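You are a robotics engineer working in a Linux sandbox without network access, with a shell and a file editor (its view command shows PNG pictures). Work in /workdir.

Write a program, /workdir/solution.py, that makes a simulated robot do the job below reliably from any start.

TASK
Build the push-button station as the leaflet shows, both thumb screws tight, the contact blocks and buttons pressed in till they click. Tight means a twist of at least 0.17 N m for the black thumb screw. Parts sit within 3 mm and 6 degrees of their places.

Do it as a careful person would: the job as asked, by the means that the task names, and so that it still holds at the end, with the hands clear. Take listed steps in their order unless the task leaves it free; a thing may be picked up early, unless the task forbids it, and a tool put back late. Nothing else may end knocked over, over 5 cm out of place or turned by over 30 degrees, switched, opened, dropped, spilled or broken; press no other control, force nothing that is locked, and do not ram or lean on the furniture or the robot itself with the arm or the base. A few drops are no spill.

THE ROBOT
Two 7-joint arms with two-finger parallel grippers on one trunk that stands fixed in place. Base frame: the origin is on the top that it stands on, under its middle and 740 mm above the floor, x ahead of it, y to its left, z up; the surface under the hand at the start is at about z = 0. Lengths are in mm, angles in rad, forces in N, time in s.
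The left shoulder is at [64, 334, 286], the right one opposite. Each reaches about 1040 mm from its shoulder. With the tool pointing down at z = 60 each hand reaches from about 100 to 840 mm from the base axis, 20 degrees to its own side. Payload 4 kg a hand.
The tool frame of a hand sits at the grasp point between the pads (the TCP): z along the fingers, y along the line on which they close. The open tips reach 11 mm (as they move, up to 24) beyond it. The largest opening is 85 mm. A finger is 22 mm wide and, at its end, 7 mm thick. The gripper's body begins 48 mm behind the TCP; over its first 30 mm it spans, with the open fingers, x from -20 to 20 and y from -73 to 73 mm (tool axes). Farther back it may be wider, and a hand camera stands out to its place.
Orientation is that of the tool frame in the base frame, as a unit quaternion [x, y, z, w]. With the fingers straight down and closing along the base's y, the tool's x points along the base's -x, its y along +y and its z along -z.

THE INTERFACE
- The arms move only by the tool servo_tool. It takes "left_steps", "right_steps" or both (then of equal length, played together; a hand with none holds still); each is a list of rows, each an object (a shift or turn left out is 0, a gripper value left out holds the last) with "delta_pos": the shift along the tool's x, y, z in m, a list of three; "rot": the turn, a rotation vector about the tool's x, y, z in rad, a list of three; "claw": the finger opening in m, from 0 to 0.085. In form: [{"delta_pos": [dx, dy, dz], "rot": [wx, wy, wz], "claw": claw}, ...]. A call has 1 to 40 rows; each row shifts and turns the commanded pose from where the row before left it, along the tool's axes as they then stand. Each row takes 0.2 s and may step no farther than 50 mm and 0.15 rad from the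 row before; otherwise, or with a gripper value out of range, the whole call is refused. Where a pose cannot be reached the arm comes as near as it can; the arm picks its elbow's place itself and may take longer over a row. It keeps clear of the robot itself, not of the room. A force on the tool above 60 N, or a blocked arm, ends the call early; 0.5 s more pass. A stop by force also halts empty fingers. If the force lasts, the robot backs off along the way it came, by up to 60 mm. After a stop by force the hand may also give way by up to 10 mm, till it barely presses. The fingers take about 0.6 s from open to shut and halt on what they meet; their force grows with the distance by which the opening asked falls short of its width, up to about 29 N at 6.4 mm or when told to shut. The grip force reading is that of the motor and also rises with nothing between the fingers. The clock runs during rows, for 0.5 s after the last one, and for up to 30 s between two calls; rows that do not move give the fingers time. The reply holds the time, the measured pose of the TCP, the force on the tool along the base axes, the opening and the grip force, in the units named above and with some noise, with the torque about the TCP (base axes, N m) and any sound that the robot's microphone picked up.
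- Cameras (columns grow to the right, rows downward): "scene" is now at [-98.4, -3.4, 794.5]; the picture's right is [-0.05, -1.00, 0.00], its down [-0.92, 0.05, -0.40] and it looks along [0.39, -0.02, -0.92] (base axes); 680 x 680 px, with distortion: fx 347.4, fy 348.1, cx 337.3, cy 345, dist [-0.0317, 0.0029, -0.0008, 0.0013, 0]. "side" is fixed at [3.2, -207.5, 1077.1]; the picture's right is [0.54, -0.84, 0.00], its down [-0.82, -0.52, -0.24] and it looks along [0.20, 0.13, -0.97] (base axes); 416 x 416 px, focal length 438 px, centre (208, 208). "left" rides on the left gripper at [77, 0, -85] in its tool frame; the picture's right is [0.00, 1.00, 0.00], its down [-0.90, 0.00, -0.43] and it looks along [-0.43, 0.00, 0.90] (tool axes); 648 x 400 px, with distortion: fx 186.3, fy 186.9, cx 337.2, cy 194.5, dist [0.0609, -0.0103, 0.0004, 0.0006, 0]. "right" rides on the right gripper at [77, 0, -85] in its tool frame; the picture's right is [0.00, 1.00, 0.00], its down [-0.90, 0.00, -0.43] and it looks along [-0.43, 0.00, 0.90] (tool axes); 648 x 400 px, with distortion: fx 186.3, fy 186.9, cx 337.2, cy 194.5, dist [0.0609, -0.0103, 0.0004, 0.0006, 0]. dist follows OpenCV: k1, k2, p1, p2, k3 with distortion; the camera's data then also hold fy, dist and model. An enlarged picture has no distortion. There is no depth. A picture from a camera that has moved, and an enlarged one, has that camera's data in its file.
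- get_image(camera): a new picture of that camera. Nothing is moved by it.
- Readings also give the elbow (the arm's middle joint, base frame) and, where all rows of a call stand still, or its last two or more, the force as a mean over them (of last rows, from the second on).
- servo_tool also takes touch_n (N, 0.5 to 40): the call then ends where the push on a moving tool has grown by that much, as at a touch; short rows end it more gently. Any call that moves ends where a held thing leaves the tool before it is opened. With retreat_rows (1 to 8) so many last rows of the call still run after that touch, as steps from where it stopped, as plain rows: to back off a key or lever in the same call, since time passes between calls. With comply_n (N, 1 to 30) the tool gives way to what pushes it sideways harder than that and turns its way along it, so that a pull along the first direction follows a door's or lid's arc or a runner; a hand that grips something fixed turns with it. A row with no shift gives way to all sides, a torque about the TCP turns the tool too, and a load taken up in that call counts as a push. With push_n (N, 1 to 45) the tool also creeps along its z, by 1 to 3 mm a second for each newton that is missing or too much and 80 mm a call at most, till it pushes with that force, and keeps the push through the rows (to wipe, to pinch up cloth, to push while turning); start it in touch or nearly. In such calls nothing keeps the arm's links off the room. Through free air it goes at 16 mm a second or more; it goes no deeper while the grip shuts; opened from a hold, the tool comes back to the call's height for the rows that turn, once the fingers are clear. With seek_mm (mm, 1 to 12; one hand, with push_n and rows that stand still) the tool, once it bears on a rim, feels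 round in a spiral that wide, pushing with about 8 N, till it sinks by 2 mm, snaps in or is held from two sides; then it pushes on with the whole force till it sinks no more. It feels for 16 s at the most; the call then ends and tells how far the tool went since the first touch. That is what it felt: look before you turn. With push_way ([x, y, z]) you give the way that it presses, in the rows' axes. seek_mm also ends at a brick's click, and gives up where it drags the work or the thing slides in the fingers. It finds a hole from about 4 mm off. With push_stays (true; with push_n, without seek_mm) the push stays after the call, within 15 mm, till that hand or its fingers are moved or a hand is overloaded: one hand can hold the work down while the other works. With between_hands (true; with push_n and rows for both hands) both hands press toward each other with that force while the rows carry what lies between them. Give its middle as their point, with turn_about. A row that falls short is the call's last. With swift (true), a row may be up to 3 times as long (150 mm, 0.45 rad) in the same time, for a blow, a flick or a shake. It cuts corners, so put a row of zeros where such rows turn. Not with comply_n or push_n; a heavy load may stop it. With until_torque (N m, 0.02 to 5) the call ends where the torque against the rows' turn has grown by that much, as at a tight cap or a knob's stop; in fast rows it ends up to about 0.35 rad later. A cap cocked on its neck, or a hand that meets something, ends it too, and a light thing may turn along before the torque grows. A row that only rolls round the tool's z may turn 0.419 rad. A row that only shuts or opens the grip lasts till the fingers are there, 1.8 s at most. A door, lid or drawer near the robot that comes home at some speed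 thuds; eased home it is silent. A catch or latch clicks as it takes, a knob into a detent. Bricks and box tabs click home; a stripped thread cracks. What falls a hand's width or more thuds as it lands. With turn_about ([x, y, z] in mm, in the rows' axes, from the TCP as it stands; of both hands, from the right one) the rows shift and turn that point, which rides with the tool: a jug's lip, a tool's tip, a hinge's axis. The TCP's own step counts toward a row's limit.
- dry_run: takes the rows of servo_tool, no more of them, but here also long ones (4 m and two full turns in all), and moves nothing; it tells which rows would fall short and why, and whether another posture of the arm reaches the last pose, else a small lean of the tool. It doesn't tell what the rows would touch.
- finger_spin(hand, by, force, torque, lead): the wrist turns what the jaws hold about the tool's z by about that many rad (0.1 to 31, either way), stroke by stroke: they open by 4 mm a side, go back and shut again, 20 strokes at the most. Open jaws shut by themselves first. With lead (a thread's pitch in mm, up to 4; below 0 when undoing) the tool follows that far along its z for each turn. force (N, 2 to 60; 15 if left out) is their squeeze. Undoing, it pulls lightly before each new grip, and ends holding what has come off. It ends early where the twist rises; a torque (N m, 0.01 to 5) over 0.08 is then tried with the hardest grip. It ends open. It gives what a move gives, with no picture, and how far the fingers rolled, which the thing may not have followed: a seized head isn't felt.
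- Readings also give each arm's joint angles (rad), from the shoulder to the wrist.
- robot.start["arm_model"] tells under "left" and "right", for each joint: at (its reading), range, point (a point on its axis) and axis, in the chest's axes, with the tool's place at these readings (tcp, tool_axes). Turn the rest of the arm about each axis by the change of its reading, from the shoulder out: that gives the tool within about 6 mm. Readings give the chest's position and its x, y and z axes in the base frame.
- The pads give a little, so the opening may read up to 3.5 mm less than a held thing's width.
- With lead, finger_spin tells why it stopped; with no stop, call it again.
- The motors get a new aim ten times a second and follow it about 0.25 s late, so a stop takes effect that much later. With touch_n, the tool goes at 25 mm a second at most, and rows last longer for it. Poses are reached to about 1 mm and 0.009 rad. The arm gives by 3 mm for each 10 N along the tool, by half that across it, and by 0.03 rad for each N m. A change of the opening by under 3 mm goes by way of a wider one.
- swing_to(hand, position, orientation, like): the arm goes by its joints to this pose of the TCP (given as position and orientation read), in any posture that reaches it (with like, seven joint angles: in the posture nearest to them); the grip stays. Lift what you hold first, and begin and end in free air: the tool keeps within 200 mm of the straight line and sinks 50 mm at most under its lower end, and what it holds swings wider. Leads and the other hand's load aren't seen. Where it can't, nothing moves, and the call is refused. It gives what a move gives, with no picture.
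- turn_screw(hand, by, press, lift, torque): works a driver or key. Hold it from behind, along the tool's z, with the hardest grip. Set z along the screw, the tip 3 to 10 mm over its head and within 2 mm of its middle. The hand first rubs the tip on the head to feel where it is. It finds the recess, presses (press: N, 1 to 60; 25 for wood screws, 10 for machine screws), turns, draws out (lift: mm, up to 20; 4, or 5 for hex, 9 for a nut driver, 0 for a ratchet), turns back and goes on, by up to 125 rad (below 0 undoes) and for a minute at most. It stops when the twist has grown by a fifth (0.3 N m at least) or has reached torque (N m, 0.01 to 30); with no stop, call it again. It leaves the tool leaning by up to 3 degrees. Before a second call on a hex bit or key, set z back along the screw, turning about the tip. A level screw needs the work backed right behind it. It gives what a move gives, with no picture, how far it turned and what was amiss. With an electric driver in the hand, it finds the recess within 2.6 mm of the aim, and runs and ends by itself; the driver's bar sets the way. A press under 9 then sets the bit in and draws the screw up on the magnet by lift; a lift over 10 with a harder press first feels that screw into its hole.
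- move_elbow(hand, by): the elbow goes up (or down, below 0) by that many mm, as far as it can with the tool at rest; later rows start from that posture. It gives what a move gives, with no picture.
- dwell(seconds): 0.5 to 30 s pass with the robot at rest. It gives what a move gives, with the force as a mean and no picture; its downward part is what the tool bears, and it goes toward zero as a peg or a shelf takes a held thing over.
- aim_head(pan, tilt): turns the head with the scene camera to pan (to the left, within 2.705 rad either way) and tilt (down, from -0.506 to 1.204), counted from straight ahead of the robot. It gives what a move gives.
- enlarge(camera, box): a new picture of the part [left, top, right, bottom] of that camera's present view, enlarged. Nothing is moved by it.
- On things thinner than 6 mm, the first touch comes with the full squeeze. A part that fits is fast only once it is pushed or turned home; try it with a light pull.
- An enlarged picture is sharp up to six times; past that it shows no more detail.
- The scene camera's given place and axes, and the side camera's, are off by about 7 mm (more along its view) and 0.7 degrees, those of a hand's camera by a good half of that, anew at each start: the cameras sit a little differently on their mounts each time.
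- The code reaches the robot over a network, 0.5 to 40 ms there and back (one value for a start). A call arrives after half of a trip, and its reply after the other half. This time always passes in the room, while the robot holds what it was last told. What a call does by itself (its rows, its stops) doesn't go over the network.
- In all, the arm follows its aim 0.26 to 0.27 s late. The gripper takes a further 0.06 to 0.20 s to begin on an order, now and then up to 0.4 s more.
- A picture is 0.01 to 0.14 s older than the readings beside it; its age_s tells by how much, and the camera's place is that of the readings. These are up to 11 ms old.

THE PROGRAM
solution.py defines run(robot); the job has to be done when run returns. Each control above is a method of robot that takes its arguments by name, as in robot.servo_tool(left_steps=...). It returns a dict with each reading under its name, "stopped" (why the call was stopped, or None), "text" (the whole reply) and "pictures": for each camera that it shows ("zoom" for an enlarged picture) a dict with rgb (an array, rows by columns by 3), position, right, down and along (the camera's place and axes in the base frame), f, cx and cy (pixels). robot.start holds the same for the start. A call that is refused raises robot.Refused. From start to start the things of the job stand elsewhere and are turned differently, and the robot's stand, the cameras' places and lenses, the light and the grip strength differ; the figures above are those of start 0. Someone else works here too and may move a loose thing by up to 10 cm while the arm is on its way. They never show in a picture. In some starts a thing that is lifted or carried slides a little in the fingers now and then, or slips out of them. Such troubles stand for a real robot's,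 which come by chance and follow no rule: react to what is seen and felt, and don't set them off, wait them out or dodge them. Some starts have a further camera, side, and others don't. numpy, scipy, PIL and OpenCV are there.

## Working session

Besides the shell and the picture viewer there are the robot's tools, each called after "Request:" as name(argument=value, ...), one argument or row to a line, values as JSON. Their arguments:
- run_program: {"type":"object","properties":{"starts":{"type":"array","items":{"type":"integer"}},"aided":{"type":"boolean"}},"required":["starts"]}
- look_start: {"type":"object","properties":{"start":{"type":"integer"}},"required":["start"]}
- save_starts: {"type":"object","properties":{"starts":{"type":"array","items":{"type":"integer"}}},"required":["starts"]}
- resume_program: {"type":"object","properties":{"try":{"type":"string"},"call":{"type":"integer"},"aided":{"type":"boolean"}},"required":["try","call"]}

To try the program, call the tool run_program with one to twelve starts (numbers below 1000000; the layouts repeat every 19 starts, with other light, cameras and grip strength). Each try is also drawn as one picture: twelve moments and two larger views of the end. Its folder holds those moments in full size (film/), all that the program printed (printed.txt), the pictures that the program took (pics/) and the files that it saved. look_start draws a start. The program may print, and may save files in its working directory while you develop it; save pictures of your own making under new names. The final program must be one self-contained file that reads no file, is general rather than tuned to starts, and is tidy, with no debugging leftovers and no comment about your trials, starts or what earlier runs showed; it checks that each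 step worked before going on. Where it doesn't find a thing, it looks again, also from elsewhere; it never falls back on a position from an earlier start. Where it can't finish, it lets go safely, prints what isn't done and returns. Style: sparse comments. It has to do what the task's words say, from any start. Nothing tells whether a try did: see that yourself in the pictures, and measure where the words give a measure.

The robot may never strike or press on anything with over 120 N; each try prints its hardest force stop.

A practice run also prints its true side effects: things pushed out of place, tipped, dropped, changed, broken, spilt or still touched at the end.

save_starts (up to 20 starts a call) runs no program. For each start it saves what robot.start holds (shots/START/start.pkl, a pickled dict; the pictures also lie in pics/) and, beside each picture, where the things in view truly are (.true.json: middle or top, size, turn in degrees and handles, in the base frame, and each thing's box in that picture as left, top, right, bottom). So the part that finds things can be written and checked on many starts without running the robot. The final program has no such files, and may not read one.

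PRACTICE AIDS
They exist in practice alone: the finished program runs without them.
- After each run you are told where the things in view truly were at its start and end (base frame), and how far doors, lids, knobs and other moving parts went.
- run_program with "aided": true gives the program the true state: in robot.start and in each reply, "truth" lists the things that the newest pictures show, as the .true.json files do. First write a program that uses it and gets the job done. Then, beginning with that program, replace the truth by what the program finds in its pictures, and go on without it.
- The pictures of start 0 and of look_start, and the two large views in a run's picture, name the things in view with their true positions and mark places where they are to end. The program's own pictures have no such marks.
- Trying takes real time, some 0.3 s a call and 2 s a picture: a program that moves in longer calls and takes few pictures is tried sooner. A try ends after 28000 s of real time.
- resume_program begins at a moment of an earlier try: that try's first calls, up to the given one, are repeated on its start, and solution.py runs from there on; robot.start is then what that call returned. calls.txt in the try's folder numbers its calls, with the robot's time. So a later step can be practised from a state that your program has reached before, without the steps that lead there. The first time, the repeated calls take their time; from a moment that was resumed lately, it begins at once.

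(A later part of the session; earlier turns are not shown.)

```bash
cd /workdir && ls -la . src dev && wc -l src/* dev/* && cat src/10_geometry.py src/20_shapes.py
```

```text
.:
total 68
drwxr-xr-x  9 agent agent  4096 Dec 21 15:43 .
drwxr-xr-x 22 root  root   4096 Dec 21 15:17 ..
drwxr-xr-x  2 agent agent  4096 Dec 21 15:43 dev
drwxr-xr-x  2 agent agent  4096 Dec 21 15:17 pics
drwxr-xr-x  8 agent agent  4096 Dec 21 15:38 runs
drwxr-xr-x 41 agent agent  4096 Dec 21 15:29 shots
-rw-r--r--  1 agent agent 31657 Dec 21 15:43 solution.py
drwxr-xr-x  2 agent agent  4096 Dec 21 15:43 src
drwxr-xr-x  3 agent agent  4096 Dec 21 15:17 start0
drwxr-xr-x  2 agent agent  4096 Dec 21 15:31 v

dev:
total 60
drwxr-xr-x 2 agent agent 4096 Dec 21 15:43 .
drwxr-xr-x 9 agent agent 4096 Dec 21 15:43 ..
-rw-r--r-- 1 agent agent 2116 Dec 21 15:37 ba0.py
-rw-r--r-- 1 agent agent 1905 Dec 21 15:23 base0.py
-rw-r--r-- 1 agent agent  828 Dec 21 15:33 chk.py
-rw-r--r-- 1 agent agent 3656 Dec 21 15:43 collect.py
-rw-r--r-- 1 agent agent 1477 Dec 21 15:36 grid.py
-rw-r--r-- 1 agent agent 2324 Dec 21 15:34 kin0.py
-rw-r--r-- 1 agent agent 1083 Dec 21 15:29 leaf.py
-rw-r--r-- 1 agent agent 2597 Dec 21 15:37 m1.py
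-rw-r--r-- 1 agent agent  738 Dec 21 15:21 mont.py
-rw-r--r-- 1 agent agent 1553 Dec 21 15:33 room.py
-rw-r--r-- 1 agent agent  707 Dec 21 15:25 tile.py
-rw-r--r-- 1 agent agent  624 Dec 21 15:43 truth.py
-rw-r--r-- 1 agent agent  463 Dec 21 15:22 truths.py

src:
total 40
drwxr-xr-x 2 agent agent  4096 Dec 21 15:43 .
drwxr-xr-x 9 agent agent  4096 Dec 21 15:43 ..
-rw-r--r-- 1 agent agent  1865 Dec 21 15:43 10_geometry.py
-rw-r--r-- 1 agent agent 10658 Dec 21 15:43 20_shapes.py
-rw-r--r-- 1 agent agent 14854 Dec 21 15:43 40_arm.py
   75 src/10_geometry.py
  244 src/20_shapes.py
  304 src/40_arm.py
   29 dev/ba0.py
   42 dev/base0.py
   11 dev/chk.py
   62 dev/collect.py
   28 dev/grid.py
   44 dev/kin0.py
   18 dev/leaf.py
   38 dev/m1.py
   14 dev/mont.py
   26 dev/room.py
   13 dev/tile.py
   13 dev/truth.py
   14 dev/truths.py
  975 total
"""Builds the push-button station: contact blocks, cover, thumb screws, legend plates, buttons.

Lengths are in mm, angles in rad, poses are 4 x 4 matrices. The frame of the box and of the parts
in it has x to the right and y to the back, as seen from the side marked FRONT.
"""
from functools import cache, cached_property
from itertools import product

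import cv2
import numpy as np
from scipy.spatial import cKDTree
from scipy.spatial.transform import Rotation

# ---------------------------------------------------------------- poses

DOWN = np.diag([-1.0, 1.0, -1.0, 1.0])
HANDS = ("left", "right")


def pose(position=(0, 0, 0), axes=np.eye(3)):
    T = np.eye(4)
    T[:3, :3], T[:3, 3] = axes, position
    return T


def shift(x=0.0, y=0.0, z=0.0):
    return pose((x, y, z))


def turn(x=0.0, y=0.0, z=0.0):
    return pose(axes=Rotation.from_rotvec([x, y, z]).as_matrix())


def inv(T):
    return pose(-T[:3, 3] @ T[:3, :3], T[:3, :3].T)


def apply(T, points):
    return np.asarray(points, float) @ T[:3, :3].T + T[:3, 3]


def unit(v):
    return v / np.maximum(np.linalg.norm(v, axis=-1, keepdims=True), 1e-9)


def rotvec(T):
    return Rotation.from_matrix(T[:3, :3]).as_rotvec()


def tilt_of(T):
    return np.arccos(np.clip(T[2, 2], -1, 1))


def yaw_of(T):
    return np.arctan2(T[1, 0] - T[0, 1], T[0, 0] + T[1, 1])


def levelled(T):
    return shift(*T[:3, 3]) @ turn(z=yaw_of(T))


def apart(A, B):
    return np.linalg.norm(A[:3, 3] - B[:3, 3]), np.linalg.norm(rotvec(inv(A) @ B))


def between(A, B, part):
    return pose(A[:3, 3] + part * (B[:3, 3] - A[:3, 3]), (A @ turn(*part * rotvec(inv(A) @ B)))[:3, :3])


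def sphere_points(count):
    z = 1 - (2 * np.arange(count) + 1) / count
    angle = np.arange(count) * np.pi * (3 - np.sqrt(5))
    return np.c_[np.sqrt(1 - z * z) * np.cos(angle), np.sqrt(1 - z * z) * np.sin(angle), z]


# ---------------------------------------------------------------- shapes

SIGHTS = sphere_points(200)


def rectangle(width, depth, x=0.0, y=0.0):
    return np.array([[-1, -1], [1, -1], [1, 1], [-1, 1]]) * [width / 2, depth / 2] + [x, y]


def circle(radius, x=0.0, y=0.0, sides=48):
    angle = np.arange(sides) * 2 * np.pi / sides
    return radius * np.c_[np.cos(angle), np.sin(angle)] + [x, y]


def walk(outline, step, trim=0.0):
    """Evenly spaced points on a closed outline and the directions there, sparing the corners."""
    sides = np.roll(outline, -1, 0) - outline
    lengths = np.linalg.norm(sides, axis=1)
    starts = np.r_[0, np.cumsum(lengths)]
    count = max(int(starts[-1] / step), 12)
    s = (np.arange(count) + 0.5) * starts[-1] / count
    i = np.searchsorted(starts, s) - 1
    keep = (np.minimum(s - starts[i], starts[i + 1] - s) >= trim) | (len(outline) > 12)
    along = unit(sides[i])
    return (outline[i] + along * (s - starts[i])[:, None])[keep], along[keep]


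def lifted(points, z):
    return np.c_[points, np.broadcast_to(z, len(points))]


def prism_planes(outline, low, high):
    outline = outline[::3] if len(outline) > 16 else outline
    normals = unit(np.roll(outline, -1, 0) - outline) @ [[0, -1], [1, 0]]
    planes = np.r_[np.c_[lifted(normals, 0), (normals * outline).sum(1)], [[0, 0, 1, high], [0, 0, -1, -low]]]
    return planes[np.minimum(np.arange(18), len(planes) - 1)]


def hidden(planes, eye, points, slack=0.25):
    """Which points lie behind or in one of these convex solids, as seen from the eye."""
    room = planes[..., 3] - slack - planes[..., :3] @ eye
    rate = ((points - eye) @ planes[..., :3].reshape(-1, 3).T).reshape(len(points), *room.shape)
    t = room / np.where(np.abs(rate) < 1e-9, 1e-9, rate)
    enter = np.where(rate <= -1e-9, t, 0).max(2)
    leave = np.where(rate > -1e-9, t, 1).min(2)
    return (enter < np.minimum(leave, 1)).any(1)


class Shape:
    """Painted convex solids with the edges that a camera sees on them."""

    def __init__(self, step, fine=1.0, symmetry=1):
        self.step, self.fine, self.symmetry = step, fine, symmetry
        self.solids, self.lines, self.drums, self.holes = [], [], [], []

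    def edge(self, outline, z, trim=1.0):
        points, along = walk(outline, self.fine, trim)
        self.lines.append(np.c_[lifted(points, z), lifted(along, 0)])
        return self

    def hole(self, outline, z):
        self.holes.append(outline.astype(np.float32))
        return self.edge(outline, z)

    def prism(self, outline, low, high, paint, edges="top bottom sides", trim=1.0):
        self.solids.append((outline, low, high, paint))
        for name, z in (("top", high), ("bottom", low)):
            if name in edges:
                self.edge(outline, z, trim)
        if "sides" in edges:
            for corner, z in product(outline, np.arange(low + 1, high - 0.5, self.fine)):
                self.lines.append(np.array([[*corner, z, 0, 0, 1]]))
        return self

    def drum(self, radius, low, high, paint, edges="top bottom sides", x=0.0, y=0.0):
        if "sides" in edges:
            self.drums.append((radius, np.arange(low + 0.7, high - 0.5, self.fine), np.array([x, y])))
        return self.prism(circle(radius, x, y), low, high, paint, edges.replace("sides", ""))

    @cached_property
    def planes(self):
        return np.array([prism_planes(*solid[:3]) for solid in self.solids])

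    @cached_property
    def skin(self):
        """Surface points, their normals and their paints."""
        rows, paints = [], []
        for outline, low, high, paint in self.solids:
            rim, along = walk(outline, self.step)
            count = max(round((high - low) / self.step), 1)
            faces = [np.c_[lifted(rim, z), lifted(along @ [[0, -1], [1, 0]], 0)]
                     for z in low + (np.arange(count) + 0.5) * (high - low) / count]
            spans = [np.linspace(a, b, 2 * max(round((b - a) / self.step), 1) + 1)[1::2]
                     for a, b in zip(outline.min(0), outline.max(0))]
            flat = np.array([p for p in product(*spans) if cv2.pointPolygonTest(outline.astype(np.float32), p, False) > 0
                             and all(cv2.pointPolygonTest(hole, p, False) < 0 for hole in self.holes)]).reshape(-1, 2)
            faces += [np.c_[lifted(flat, z), np.tile([0, 0, up], (len(flat), 1))] for z, up in ((high, 1), (low, -1))]
            rows += faces
            paints += [paint] * sum(map(len, faces))
        rows = np.concatenate(rows)
        outside = ((rows[:, :3] + 0.3 * rows[:, 3:]) @ self.planes[..., :3].transpose(0, 2, 1)
                   - self.planes[:, None, :, 3]).max(2).min(0) > 0
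        return rows[outside, :3], rows[outside, 3:], np.array(paints)[outside]

    @cached_property
    def hull(self):
        """Points that fingers must keep off."""
        rims = [lifted(np.r_[walk(outline, self.step)[0], outline[::1 + len(outline) // 12]], z)
                for outline, low, high, _ in self.solids for z in (low, high)]
        return np.concatenate([self.skin[0]] + rims)

    @cached_property
    def middle(self):
        return (self.hull.min(0) + self.hull.max(0)) / 2

    @cached_property
    def radius(self):
        return np.linalg.norm(self.hull - self.middle, axis=1).max()

    @cached_property
    def patches(self):
        """A sample of the painted skin, and the area that each point shows towards each of SIGHTS."""
        points, normals, paints = (a[self.skin[2] != ""] for a in self.skin)
        some = np.random.default_rng(0).permutation(len(points))[:450]
        area = self.step ** 2 * len(points) / len(some)
        points, normals, paints = points[some], normals[some], paints[some]
        shown = [np.maximum(normals @ way, 0) * ~hidden(self.planes, way * 2000, points) for way in SIGHTS]
        return points, paints, (area * np.array(shown)).astype(np.float32)

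    @cached_property
    def creases(self):
        return np.concatenate(self.lines)

    def edges(self, eye):
        """Edge points and directions that are in sight from the eye, with the outlines of round parts."""
        rows = [self.creases]
        for radius, levels, centre in self.drums:
            off = eye[:2] - centre
            if np.hypot(*off) > 1.05 * radius:
                for angle in np.arctan2(off[1], off[0]) + np.array([-1, 1]) * np.arccos(radius / np.hypot(*off)):
                    xy = centre + radius * np.array([np.cos(angle), np.sin(angle)])
                    rows.append(np.array([[*xy, z, 0, 0, 1] for z in levels]))
        rows = np.concatenate(rows)
        return rows[~hidden(self.planes, eye, rows[:, :3])]


SEATS, SEAT_Y, SCREW_X = (-48.0, 0.0, 48.0), -5.5, 87.0
BOX_FLOOR, BOX_TOP, BOARD_TOP = 5.0, 50.0, 10.0
COVER_LIP, COVER_TOP = 6.0, 12.0
PLATE_HOLE, PLATE_TOP, PLATE_REST = -7.5, 4.0, 17.0
STEM, SHANK = 18.0, 16.0
LEAFLET_LEAN = turn(x=np.radians(63))


def box_shape():
    shape = Shape(3, 2.5).prism(rectangle(220, 104), 0, 4, "", "top", 4)
    for wall in (rectangle(153, 2.8, 0, -27.6), rectangle(153, 2.8, 0, 27.6),
                 rectangle(21.7, 58, -87.15), rectangle(21.7, 58, 87.15),
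                 np.array([[-76.3, -26.2], [-66.3, -26.2], [-76.3, -16.2]])):
        shape.prism(wall, 4, BOX_TOP, "yellow", "")
    shape.prism(rectangle(152.6, 52.4), 4, BOX_FLOOR, "yellow", "").edge(rectangle(196, 58), BOX_TOP, 5)
    shape.edge(np.array([[-66.3, -26.2], [76.3, -26.2], [76.3, 26.2], [-76.3, 26.2], [-76.3, -16.2]]), BOX_TOP)
    for x in (-SCREW_X, SCREW_X):
        shape.edge(circle(3, x), BOX_TOP).edge(circle(3, x), BOX_TOP)
    for x in SEATS:
        shape.edge(rectangle(28, 40, x, SEAT_Y), 11)
    return shape


def cover_shape():
    shape = Shape(3, 2).prism(rectangle(196, 58), COVER_LIP, COVER_TOP, "grey", "top bottom", 5)
    shape.prism(rectangle(150, 50), 0, COVER_LIP, "", "")
    shape.edge(np.array([[-94, -26], [-79, -26], [-94, -15]]), COVER_TOP)
    for x in (-SCREW_X, SCREW_X):
        shape.edge(circle(3.3, x), COVER_TOP).edge(circle(3.3, x), COVER_TOP)
    for x in SEATS:
        shape.hole(circle(11.6, x, SEAT_Y), COVER_TOP).edge(rectangle(37.5, 48.5, x, 2), COVER_TOP + 2, 2)
    return shape


def block_shape(colour):
    shape = Shape(2.5, symmetry=2).prism(rectangle(22, 34), 0, 12, "black", "bottom sides")
    shape.prism(rectangle(22, 34), 12, 28, colour).prism(rectangle(9, 9), 28, 34, "light", "top")
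    return shape.drum(2.75, 28, 29.5, "light", "top", y=11.5).drum(2.75, 28, 29.5, "light", "top", y=-11.5)


def screw_shape():
    return Shape(2, symmetry=0).drum(2.5, 0, SHANK, "light").drum(11.3, SHANK, 32, "black")


def plate_shape(colour):
    shape = Shape(2.5).prism(rectangle(36, 47), 0, PLATE_TOP, colour).hole(circle(11.6, 0, PLATE_HOLE), PLATE_TOP)
    shape.prism(rectangle(36, 12, 0, 17.5), PLATE_TOP, 9.9, colour, "top sides")
    return shape.prism(rectangle(33.5, 10, 0, 17.5), 9.9, 10, "light", "top")


def button_shape(colour):
    shape = Shape(2.5, symmetry=0).drum(11, 0, STEM, "black").drum(15, STEM, 31, "")
    if colour == "red":
        return shape.drum(12, 31, 37, "", "").drum(17.5, 37, 46, "red").drum(15, 46, 49, "red", "top")
    return shape.drum(12, 31, 34, colour, "top")


def contact_board_shape():
    shape = Shape(4, 5).prism(rectangle(230, 200), 0, BOARD_TOP, "wood", "top", 4)
    return shape.drum(8, BOARD_TOP, 25, "wood", "top", -87, -72).drum(8, BOARD_TOP, 25, "wood", "top", -87, -17)


def button_board_shape():
    shape = Shape(4, 5).prism(rectangle(210, 200), 0, BOARD_TOP, "wood", "top", 4)
    for x in (-68, 0, 68):
        shape.drum(17, BOARD_TOP, 31, "wood", "top", x, 48).prism(rectangle(24, 47, x, -53.5), BOARD_TOP, PLATE_REST, "", "")
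    return shape


def leaflet_shape():
    return Shape(10, 8).prism(rectangle(420, 297, 0, 148.5), -3, 0, "light", "top", 8)


COLOURS = ("green", "red", "blue")
SHAPES = {"box": box_shape(), "cover": cover_shape(), "screw": screw_shape(), "leaflet": leaflet_shape(),
          "contact board": contact_board_shape(), "button board": button_board_shape(),
          **{f"{colour} block": block_shape(colour) for colour in COLOURS[:2]},
          **{f"{colour} plate": plate_shape(colour) for colour in COLOURS},
          **{f"{colour} button": button_shape(colour) for colour in COLOURS}}


class Thing:
    def __init__(self, kind, T):
        self.kind, self.T, self.fitted = kind, T, False

    @property
    def shape(self):
        return SHAPES[self.kind]

    @property
    def sort(self):
        return self.kind.split()[-1]

    @property
    def middle(self):
        return apply(self.T, self.shape.middle)
```

```bash
cd /workdir && cat src/40_arm.py dev/truth.py dev/collect.py
```

```text
# ---------------------------------------------------------------- arms

class Trouble(Exception):
    pass


def tip_length(width):
    return np.sqrt(57.15 ** 2 - (width / 2 - 5.5) ** 2) - 32.8


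@cache
def hand_boxes(width):
    """Low and high corners of the boxes that make up a hand; the first four are its fingers."""
    half, tip = width / 2, tip_length(width)
    side = [(11, half, half + 7.5, tip - 38, tip), (9, half + 7.5, half + 15, tip - 42, tip - 6),
            (15, half - 1, half + 35, tip - 62, tip - 39), (20, 0, max(half + 35, 66), -100, min(tip - 60, -48))]
    boxes = [([-x, min(s * a, s * b), low], [x, max(s * a, s * b), high]) for x, a, b, low, high in side for s in (-1, 1)]
    boxes += [([-38, -38, -150], [38, 38, -100]), ([-57, -18, -122], [-31, 18, -83]), ([38, -14, -128], [101, 14, -82])]
    return np.array(boxes, float)


CORNERS = np.array(list(product((0, 1), repeat=3)))


def box_distances(boxes, points):
    out = np.abs(points[:, None] - boxes.mean(1)) - (boxes[:, 1] - boxes[:, 0]) / 2
    return np.linalg.norm(np.maximum(out, 0), axis=2) + np.minimum(out.max(2), 0)


class Chain:
    """An arm's kinematics, from the robot's own model."""

    def __init__(self, start, hand):
        model, chest = start["arm_model"][hand], pose(start["chest position"], np.transpose(start["chest axes"]))
        self.limits = np.array(model["range"])
        self.points = apply(chest, model["point"] + [model["tcp"]])
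        self.axes = unit(np.array(model["axis"]) @ chest[:3, :3].T)
        self.tool = chest[:3, :3] @ np.transpose(model["tool_axes"])
        self.points, self.axes, tool = self.forward(-np.array(model["at"]))
        self.tool = tool[:3, :3]

    def forward(self, joints):
        turns = Rotation.from_rotvec(self.axes * np.asarray(joints)[:, None]).as_matrix()
        R, points, axes = np.eye(3), [self.points[0]], []
        for i in range(7):
            axes.append(R @ self.axes[i])
            R = R @ turns[i]
            points.append(points[-1] + R @ (self.points[i + 1] - self.points[i]))
        return np.array(points), np.array(axes), pose(points[7], R @ self.tool)

    def solve(self, T, swivel=0.0, near=None):
        """Joint angles for this pose with the third one given, or None."""
        if near is None:
            upper, lower, hand = (np.linalg.norm(self.points[a] - self.points[a + 2]) for a in (1, 3, 5))
            wrist = T[:3, 3] - hand * T[:3, 2] - self.points[1]
            span = np.linalg.norm(wrist)
            bend = np.arccos(np.clip((span ** 2 - upper ** 2 - lower ** 2) / (2 * upper * lower), -1, 1))
            if not 0.25 < bend < self.limits[3, 1] + 0.03:
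                return None
            side, ahead = lower * np.sin(bend) * np.sin(swivel), lower * np.sin(bend) * np.cos(swivel)
            flat = np.sqrt(max(wrist[0] ** 2 + wrist[1] ** 2 - side ** 2, 1))
            heading = np.arctan2(wrist[1], wrist[0]) - np.arctan2(side * self.axes[2, 2], flat)
            pitch = np.arctan2(flat, wrist[2]) - np.arctan2(ahead, upper + lower * np.cos(bend))
            joints = np.array([heading * self.axes[0, 2], pitch, swivel, bend, 0, 0, 0])
            M = self.tool @ self.forward(joints)[2][:3, :3].T @ T[:3, :3] @ self.tool.T
            joints[4:] = (np.arctan2(M[1, 2], M[0, 2]) * self.axes[4, 2], np.arccos(np.clip(M[2, 2], -1, 1)),
                          np.arctan2(M[2, 1], -M[2, 0]) * self.axes[6, 2])
        else:
            joints = np.array(near, float)
        free = [0, 1, 3, 4, 5, 6]
        for _ in range(15):
            points, axes, tool = self.forward(joints)
            error = np.r_[T[:3, 3] - points[7], 300 * rotvec(T @ inv(tool))]
            if np.abs(error).max() < 0.5:
                if near is None:
                    joints = (joints + np.pi) % (2 * np.pi) - np.pi
                return joints if self.slack(joints).min() > 0.04 else None
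            J = np.c_[np.cross(axes, points[7] - points[:7]), 300 * axes].T[:, free]
            joints[free] += np.clip(np.linalg.solve(J.T @ J + 30 * np.eye(6), J.T @ error), -0.4, 0.4)
        return None

    def slack(self, joints):
        return np.minimum(joints - self.limits[:, 0], self.limits[:, 1] - joints)

    def strain(self, joints):
        """How awkward a posture is: near its limits the arm shifts its elbow by itself."""
        return np.maximum(0, np.array([0.6, 0.5, 0.5, 0.15, 0.6, 0.25, 0.9]) - self.slack(joints)) @ [2, 2, 2, 8, 2, 4, 2] \
            + 0.6 * abs(joints[2]) + 3 * max(0, 0.3 - abs(joints[5]))

    def balls(self, joints):
        """Centres and radii of balls that cover the arm from above its shoulder to its wrist."""
        p, _, tool = self.forward(joints)
        centres = np.r_[np.linspace(p[1], p[3], 10)[2:], np.linspace(p[3], p[5], 8)[1:], np.linspace(p[5], p[6], 4)[1:]]
        return centres, np.r_[np.full(17, 52.0), 68.0], tool


def robot_points(chains):
    """Points on the trunk and on the columns that carry the shoulders."""
    rings = [lifted(circle(57), z) for z in range(0, 50, 6)]
    rings += [lifted(walk(rectangle(210, 56, -27), 4)[0], z) for z in range(72, 112, 6)]
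    rings += [lifted(circle(26, -10 - 0.15 * (z - 100), sides=16), z) for z in range(100, 800, 12)]
    rings += [np.array([-80, 0, 810]) + 75 * sphere_points(150)]
    columns = {hand: np.concatenate([lifted(circle(48 if z < 170 else 56, *chain.points[0, :2]), z) for z in range(0, 340, 7)])
               for hand, chain in chains.items()}
    return np.concatenate(rings), columns


class Room:
    """What the arms must keep clear of."""

    def __init__(self, chains):
        self.things, self.chains = [], chains
        self.far, self.right, self.left, self.near = np.inf, -np.inf, np.inf, -np.inf
        self.trunk, self.columns = robot_points(chains)

    def cloud(self, without=()):
        points = [apply(thing.T, thing.shape.hull) for thing in self.things if thing not in without]
        return cKDTree(np.concatenate(points + [self.trunk, *self.columns.values()]), balanced_tree=False)

    def off_walls(self, points):
        return np.minimum(self.far - points[:, 0], points[:, 1] - self.right)

    def hand_room(self, cloud, T, width, reach=30.0):
        """Free space round the fingers and round the rest of the hand, up to the reach."""
        boxes = hand_boxes(round(width))
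        corners = apply(T, boxes[:, CORNERS, [0, 1, 2]].reshape(-1, 3))
        gaps = np.minimum(corners[:, 2], self.off_walls(corners) - 15).reshape(-1, 8).min(1)
        close = cloud.query_ball_point(apply(T, [10, 0, -65]), 122 + reach, return_sorted=False)
        points = apply(inv(T), cloud.data[close])
        for i, (low, high) in enumerate(boxes):
            inside = points[((points > low - reach) & (points < high + reach)).all(1)]
            if len(inside):
                gaps[i] = min(gaps[i], box_distances(boxes[i:i + 1], inside).min())
        return min(gaps[:4].min(), reach), min(gaps[4:].min(), reach)

    def arm_room(self, cloud, hand, joints, other_joints):
        centres, radii, tool = self.chains[hand].balls(joints)
        gaps = [(cloud.query(centres[2:], distance_upper_bound=140)[0] - radii[2:]).min(),
                (np.minimum(self.off_walls(centres) - 20, centres[:, 2]) - radii).min()]
        others, other_radii, other_tool = self.chains[other(hand)].balls(other_joints)
        centres, others = (np.r_[c, apply(T, [[10, 0, -70]])] for c, T in ((centres, tool), (others, other_tool)))
        spans = np.linalg.norm(centres[:, None] - others, axis=2) - np.r_[radii, 105][:, None] - np.r_[other_radii, 105]
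        return min(*gaps, spans.min())


def other(hand):
    return HANDS[hand == "left"]


class Body:
    """The robot's moves, with the commanded poses and the last readings."""

    def __init__(self, robot):
        self.robot, self.reply = robot, robot.start
        self.chains = {hand: Chain(robot.start, hand) for hand in HANDS}
        self.room = Room(self.chains)
        self.aim = {hand: self.tool(hand) for hand in HANDS}
        self.load = dict.fromkeys(HANDS)
        self.sounds = ""

    def tool(self, hand):
        return pose(self.reply[f"{hand}_position"], Rotation.from_quat(self.reply[f"{hand}_orientation"]).as_matrix())

    def joints(self, hand):
        return np.array(self.reply[f"{hand}_joint angles"])

    def width(self, hand):
        return self.reply[f"{hand}_width"]

    def force(self, hand):
        return np.array(self.reply.get(f"{hand}_mean force") or self.reply[f"{hand}_ft_force"])

    def note(self, reply):
        self.reply = reply
        self.sounds += " ".join(line for line in reply["text"].splitlines() if "sound" in line or "heard" in line)
        return reply["stopped"]

    def servo(self, hand, rows, **options):
        return self.note(self.robot.servo_tool(**{f"{hand}_steps": rows}, **options))

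    def rest(self, hand, rows=1):
        self.servo(hand, [{}] * rows)

    def open(self, hand, width):
        self.servo(hand, [{"claw": float(np.clip(width, 0, 85)) / 1000}] * 2)

    def glide(self, hand, T, step=30.0, touch=None):
        """Go straight to T. With touch, say whether something stopped the hand; else a stop is trouble."""
        start = self.aim[hand]
        length, angle = apart(start, T)
        count = int(np.ceil(max(length / step, angle / min(0.12, step / 150), 1)))
        way = [between(start, T, i / count) for i in range(count + 1)]
        rows = [{"delta_pos": (d[:3, 3] / 1000).tolist(), "rot": rotvec(d).tolist()}
                for d in (inv(a) @ b for a, b in zip(way, way[1:]))] + ([] if touch else [{}])
        for i in range(0, len(rows), 40):
            stopped = self.servo(hand, rows[i:i + 40], **({"touch_n": touch} if touch else {}))
            if stopped:
                self.aim[hand] = self.tool(hand)
                if touch and "row's line" in stopped:
                    done = (self.tool(hand) - start)[:3, 3] @ (T - start)[:3, 3] / max(length, 1e-6) ** 2
                    self.aim[hand] = between(start, T, np.clip(done, 0, 1))
                    return True
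                raise Trouble(f"the {hand} hand was stopped: {stopped}")
        self.aim[hand] = T
        if apart(self.tool(hand), T)[0] > 12:
            self.aim[hand] = self.tool(hand)
            raise Trouble(f"the {hand} hand fell short")
        return False

    def posture(self, cloud, hand, poses, margin=12.0):
        """The easiest posture in which the arm passes through these poses: (strain, joints at each) or None."""
        chain, best = self.chains[hand], None
        for swivel in (0.0, 0.45, -0.45, 0.9, -0.9):
            if best and best[0] < 0.6 * abs(swivel) + 0.2:
                break
            found = []
            for T in poses:
                joints = chain.solve(T, swivel, found[-1] if found else None)
                if joints is None or self.room.arm_room(cloud, hand, joints, self.parked(other(hand))) < margin:
                    break
                found.append(joints)
            else:
                strain = max(map(chain.strain, found))
                if not best or strain < best[0]:
                    best = strain, found
        return best

    def parked(self, hand):
        heading = 0.5 if hand == "left" else 0.0
        return np.array([heading * self.chains[hand].axes[0, 2], -0.3, 0, 1.3, 0, 1.3, 0])

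    def way_room(self, cloud, hand, start, end):
        """The least free space on the way between two postures, not counting its very ends."""
        count, least = int(np.abs(end - start).max() / 0.06) + 3, np.inf
        for part in np.linspace(0, 1, count)[1:-1]:
            joints = start + part * (end - start)
            tool = self.chains[hand].forward(joints)[2]
            gaps = [*self.room.hand_room(cloud, tool, self.width(hand)),
                    self.room.arm_room(cloud, hand, joints, self.joints(other(hand))) + 10]
            if self.load[hand]:
                thing, grip = self.load[hand]
                points = apply(tool @ grip, thing.shape.hull[::7])
                gaps += [cloud.query(points, distance_upper_bound=40)[0].min(), points[:, 2].min()]
            least = min(least, *gaps)
            if least < 0:
                break
        return least

    def swing(self, hand, joints, T=None, splits=3):
        chain, start = self.chains[hand], self.joints(hand)
        T = chain.forward(joints)[2] if T is None else T
        try:
            stopped = self.note(self.robot.swing_to(hand=hand, position=T[:3, 3].tolist(), like=joints.tolist(),
                                                    orientation=Rotation.from_matrix(T[:3, :3]).as_quat().tolist()))
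        except self.robot.Refused as refusal:
            if not splits:
                raise Trouble(f"the {hand} arm can't get there: {refusal}")
            self.swing(hand, (start + joints) / 2, splits=splits - 1)
            return self.swing(hand, joints, T, splits - 1)
        self.aim[hand] = self.tool(hand) if stopped else T
        if stopped:
            raise Trouble(f"the {hand} arm was stopped: {stopped}")

    def travel(self, hand, joints, T=None):
        """Swing to a posture, by way of higher ones where the direct way is tight."""
        chain, start = self.chains[hand], self.joints(hand)
        cloud = self.room.cloud([self.load[hand][0]] if self.load[hand] else ())

        def above(joints, rise):
            tool = chain.forward(joints)[2]
            found = chain.solve(shift(z=rise) @ tool, near=joints)
            return joints if found is None else found

        def tucked(joints, heading):
            return np.array([heading, -0.1, 0, 2.0, 0, 1.2, joints[6]])

        routes = [[], [above((start + joints) / 2, 80)], [above(start, 90), above(joints, 90)],
                  [above(start, 200), above(joints, 200)],
                  [above(start, 90), tucked(start, start[0]), tucked(joints, joints[0]), above(joints, 90)],
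                  [above(start, 90), self.parked(hand), above(joints, 90)]]
        best = None
        for route in routes:
            stops = [start, *route, joints]
            room = min(self.way_room(cloud, hand, a, b) for a, b in zip(stops, stops[1:]))
            if not best or room > best[0] + 2:
                best = room, route
            if room > 22:
                break
        if best[0] < 3:
            raise Trouble(f"no free way for the {hand} arm")
        for stop in best[1]:
            if np.abs(stop - self.joints(hand)).max() > 0.05:
                self.swing(hand, stop)
        self.swing(hand, joints, T)

    def park(self, hand):
        if np.abs(self.joints(hand) - self.parked(hand)).max() > 0.3:
            self.travel(hand, self.parked(hand))

    def bring(self, hand, joints, T):
        self.park(other(hand))
        self.travel(hand, joints, T)



NAMES={'station box':'box','station cover':'cover','black thumb screw':'screw','button station leaflet':'leaflet','contact board':'contact board','button board':'button board'}
def kind_of(n):
    if n in NAMES: return NAMES[n]
    w=n.split(); return w[0]+' '+w[-1]
def true_things(truth):
    out=[]
    for t in truth:
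        k=kind_of(t['name']); T=shift(*t['centre'])@turn(z=np.radians(t['yaw']))
        if k=='leaflet': T=T@shift(0,-96.5,-132)@LEAFLET_LEAN
        else: T=T@shift(z=-t['size'][2]/2)
        th=Thing(k,T); th.true_tilt=t['tilt']; th.true_centre=np.array(t['centre']); out.append(th)
    return out

import pickle
def run(robot):
    b=Body(robot); log=[]
    b.room.things=true_things(robot.start['truth']); b.room.far=690; b.room.right=[t for t in b.room.things if t.kind=='button board'][0].T[1,3]-380
    def shot(cam,box,tag):
        p=robot.enlarge(camera=cam,box=[int(round(v)) for v in box])['pictures']['zoom']
        p['rgb']=cv2.imencode('.png',p['rgb'])[1]
        log.append(dict(cam=cam,tag=tag,pic=p,tool=None if cam=='scene' else b.tool(cam),aim=None if cam=='scene' else b.aim[cam],width=None if cam=='scene' else b.width(cam),joints=None if cam=='scene' else b.joints(cam)))
    def px(c,P):
        d=P-c['position'];z=d@c['along'];return np.array([c['f']*(d@c['right'])/z+c['cx'],c['f']*(d@c['down'])/z+c['cy']]),z
    def hshot(h,P,rad,tag):
        T=b.tool(h);c=dict(position=apply(T,[77,0,-84.5]),right=T[:3,1],down=T[:3,:3]@[-.902,0,-.431],along=T[:3,:3]@[-.431,0,.902],f=187,cx=337.2,cy=194.5)
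        u,z=px(c,P);r=max(33,187*rad/z)
        shot(h,[max(0,u[0]-r*1.62),max(0,u[1]-r),min(648,u[0]+r*1.62),min(400,u[1]+r)],tag)
    for h in HANDS:
        b.glide(h,shift(-40,0,100)@b.aim[h])
    for h in HANDS: b.swing(h,b.parked(h))
    sc=robot.start['pictures']['scene']
    shot('scene',[0,0,680,680],'all')
    for y in (330,0,-330):
        u,z=px(sc,np.array([320,y,0.]));r=sc['f']*300/z
        shot('scene',[u[0]-r,u[1]-r,u[0]+r,u[1]+r],'tile')
    things=b.room.things
    for i,t in enumerate(things):
        if t.sort in('leaflet','board') or t.kind in('red plate','blue plate'): continue
        u,z=px(sc,t.middle);r=max(56,sc['f']*(t.shape.radius+20)/z)
        shot('scene',[u[0]-r,u[1]-r,u[0]+r,u[1]+r],i)
    cloud=b.room.cloud(); rng=np.random.default_rng(1)
    box=[t for t in things if t.kind=='box'][0]
    jobs=[]
    for h in HANDS:
        for a,ahead,hh in ((np.pi/2,0,175),(-np.pi/2,0,175),(0.,10,220),(np.pi,10,220),(np.pi/2,77,140)):
            T=box.T@turn(z=a)@shift(77-ahead,0,50+hh-85)@DOWN
            p=b.posture(cloud,h,[T])
            if p and min(b.room.hand_room(cloud,T,85))>15: jobs.append((h,p[1],[T],box,90))
    for t in things:
        if t.sort in('leaflet','board','box'): continue
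        opts=[]
        for h in HANDS:
            for a in np.arange(8)*np.pi/4+rng.uniform(0,1):
                H=shift(*t.middle)@turn(z=a)@shift(z=110)@DOWN
                for s in(-1,1):
                    Ts=[H@shift(-60,s*80,0),H] if t.sort!='cover' else [H@shift(-100,0,-30),H@shift(0,0,-30)]
                    if min(min(b.room.hand_room(cloud,T,85)) for T in Ts)<20: continue
                    p=b.posture(cloud,h,Ts)
                    if p: opts.append((p[0]+rng.uniform(0,.3)+np.linalg.norm(b.chains[h].points[1]-t.middle)/1000,h,p[1],Ts)); break
        if not opts: print('no view',t.kind); continue
        o=min(opts,key=lambda o:o[0]); jobs.append((o[1],o[2],o[3],t,t.shape.radius*(1.7 if t.sort!='cover' else .9)))
    jobs.sort(key=lambda j:j[0])
    for h,qs,Ts,t,rad in jobs:
        try:
            b.bring(h,qs[0],Ts[0]); b.rest(h); hshot(h,t.middle+[0,0,25*(t.sort=='box')],rad,things.index(t))
            for T in Ts[1:]:
                b.glide(h,T); hshot(h,t.middle,rad,things.index(t))
            d=np.abs(b.joints(h)-qs[-1]).max()
            if d>.25: print('posture off',t.kind,h,b.joints(h),np.round(qs[-1],2))
        except Trouble as e: print('trouble',t.kind,h,e)
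    start={k:v for k,v in robot.start.items() if k!='pictures'}
    start['pictures']={k:{a:x for a,x in v.items() if a!='rgb'} for k,v in robot.start['pictures'].items()}
    pickle.dump(dict(start=start,log=log),open('data.pkl','wb'))
    print('done',len(log),b.reply['time'])
```

Request:
run_program(
  starts=[0],
  aided=true,
)

```text
start 0: the program ran to its end; ended at 202 s after 105 calls; force stops 0; side effects: none; picture: runs/009_start0/film.png
truly, at the start (base frame, mm): station box middle [361.0, -79.0, 25.0], turned 95.0 degrees; station cover middle [156.0, 236.0, 7.0], turned -95.0 degrees; green legend plate middle [254.0, -321.0, 22.0], turned -89.0 degrees; red legend plate middle [255.0, -389.0, 22.0], turned -89.0 degrees; blue legend plate middle [253.0, -253.0, 22.0], turned -89.0 degrees; green contact block middle [220.0, 126.0, 27.0], turned -165.0 degrees; red contact block middle [197.0, -100.0, 17.0], turned 75.0 degrees; green contact block middle [437.0, 70.0, 17.0], turned -1.0 degrees; black thumb screw middle [222.0, 313.0, 26.0], turned 139.0 degrees; black thumb screw middle [233.0, 75.0, 16.0], turned 99.0 degrees; green push button middle [150.0, -216.0, 17.0], turned -134.0 degrees; red push button middle [400.0, -421.0, 35.0], turned -84.0 degrees; blue push button middle [314.0, -373.0, 27.0], turned -135.0 degrees; button station leaflet middle [584.0, 15.0, 133.0], turned -84.0 degrees; button board middle [307.0, -320.0, 16.0], turned -89.0 degrees; contact board middle [319.0, 200.0, 13.0], turned -90.0 degrees
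truly, at the end (base frame, mm): station box middle [361.0, -79.0, 25.0], turned 95.0 degrees; station cover middle [156.0, 236.0, 7.0], turned -95.0 degrees; green legend plate middle [254.0, -321.0, 22.0], turned -89.0 degrees; red legend plate middle [255.0, -389.0, 22.0], turned -89.0 degrees; blue legend plate middle [253.0, -253.0, 22.0], turned -89.0 degrees; green contact block middle [220.0, 126.0, 27.0], turned -165.0 degrees; red contact block middle [197.0, -100.0, 17.0], turned 75.0 degrees; green contact block middle [437.0, 70.0, 17.0], turned -1.0 degrees; black thumb screw middle [222.0, 313.0, 26.0], turned 139.0 degrees; black thumb screw middle [233.0, 75.0, 16.0], turned 99.0 degrees; green push button middle [150.0, -216.0, 17.0], turned -134.0 degrees; red push button middle [400.0, -421.0, 35.0], turned -84.0 degrees; blue push button middle [314.0, -373.0, 27.0], turned -135.0 degrees; button board middle [307.0, -320.0, 16.0], turned -89.0 degrees
no view cover
done 47 202.5
```

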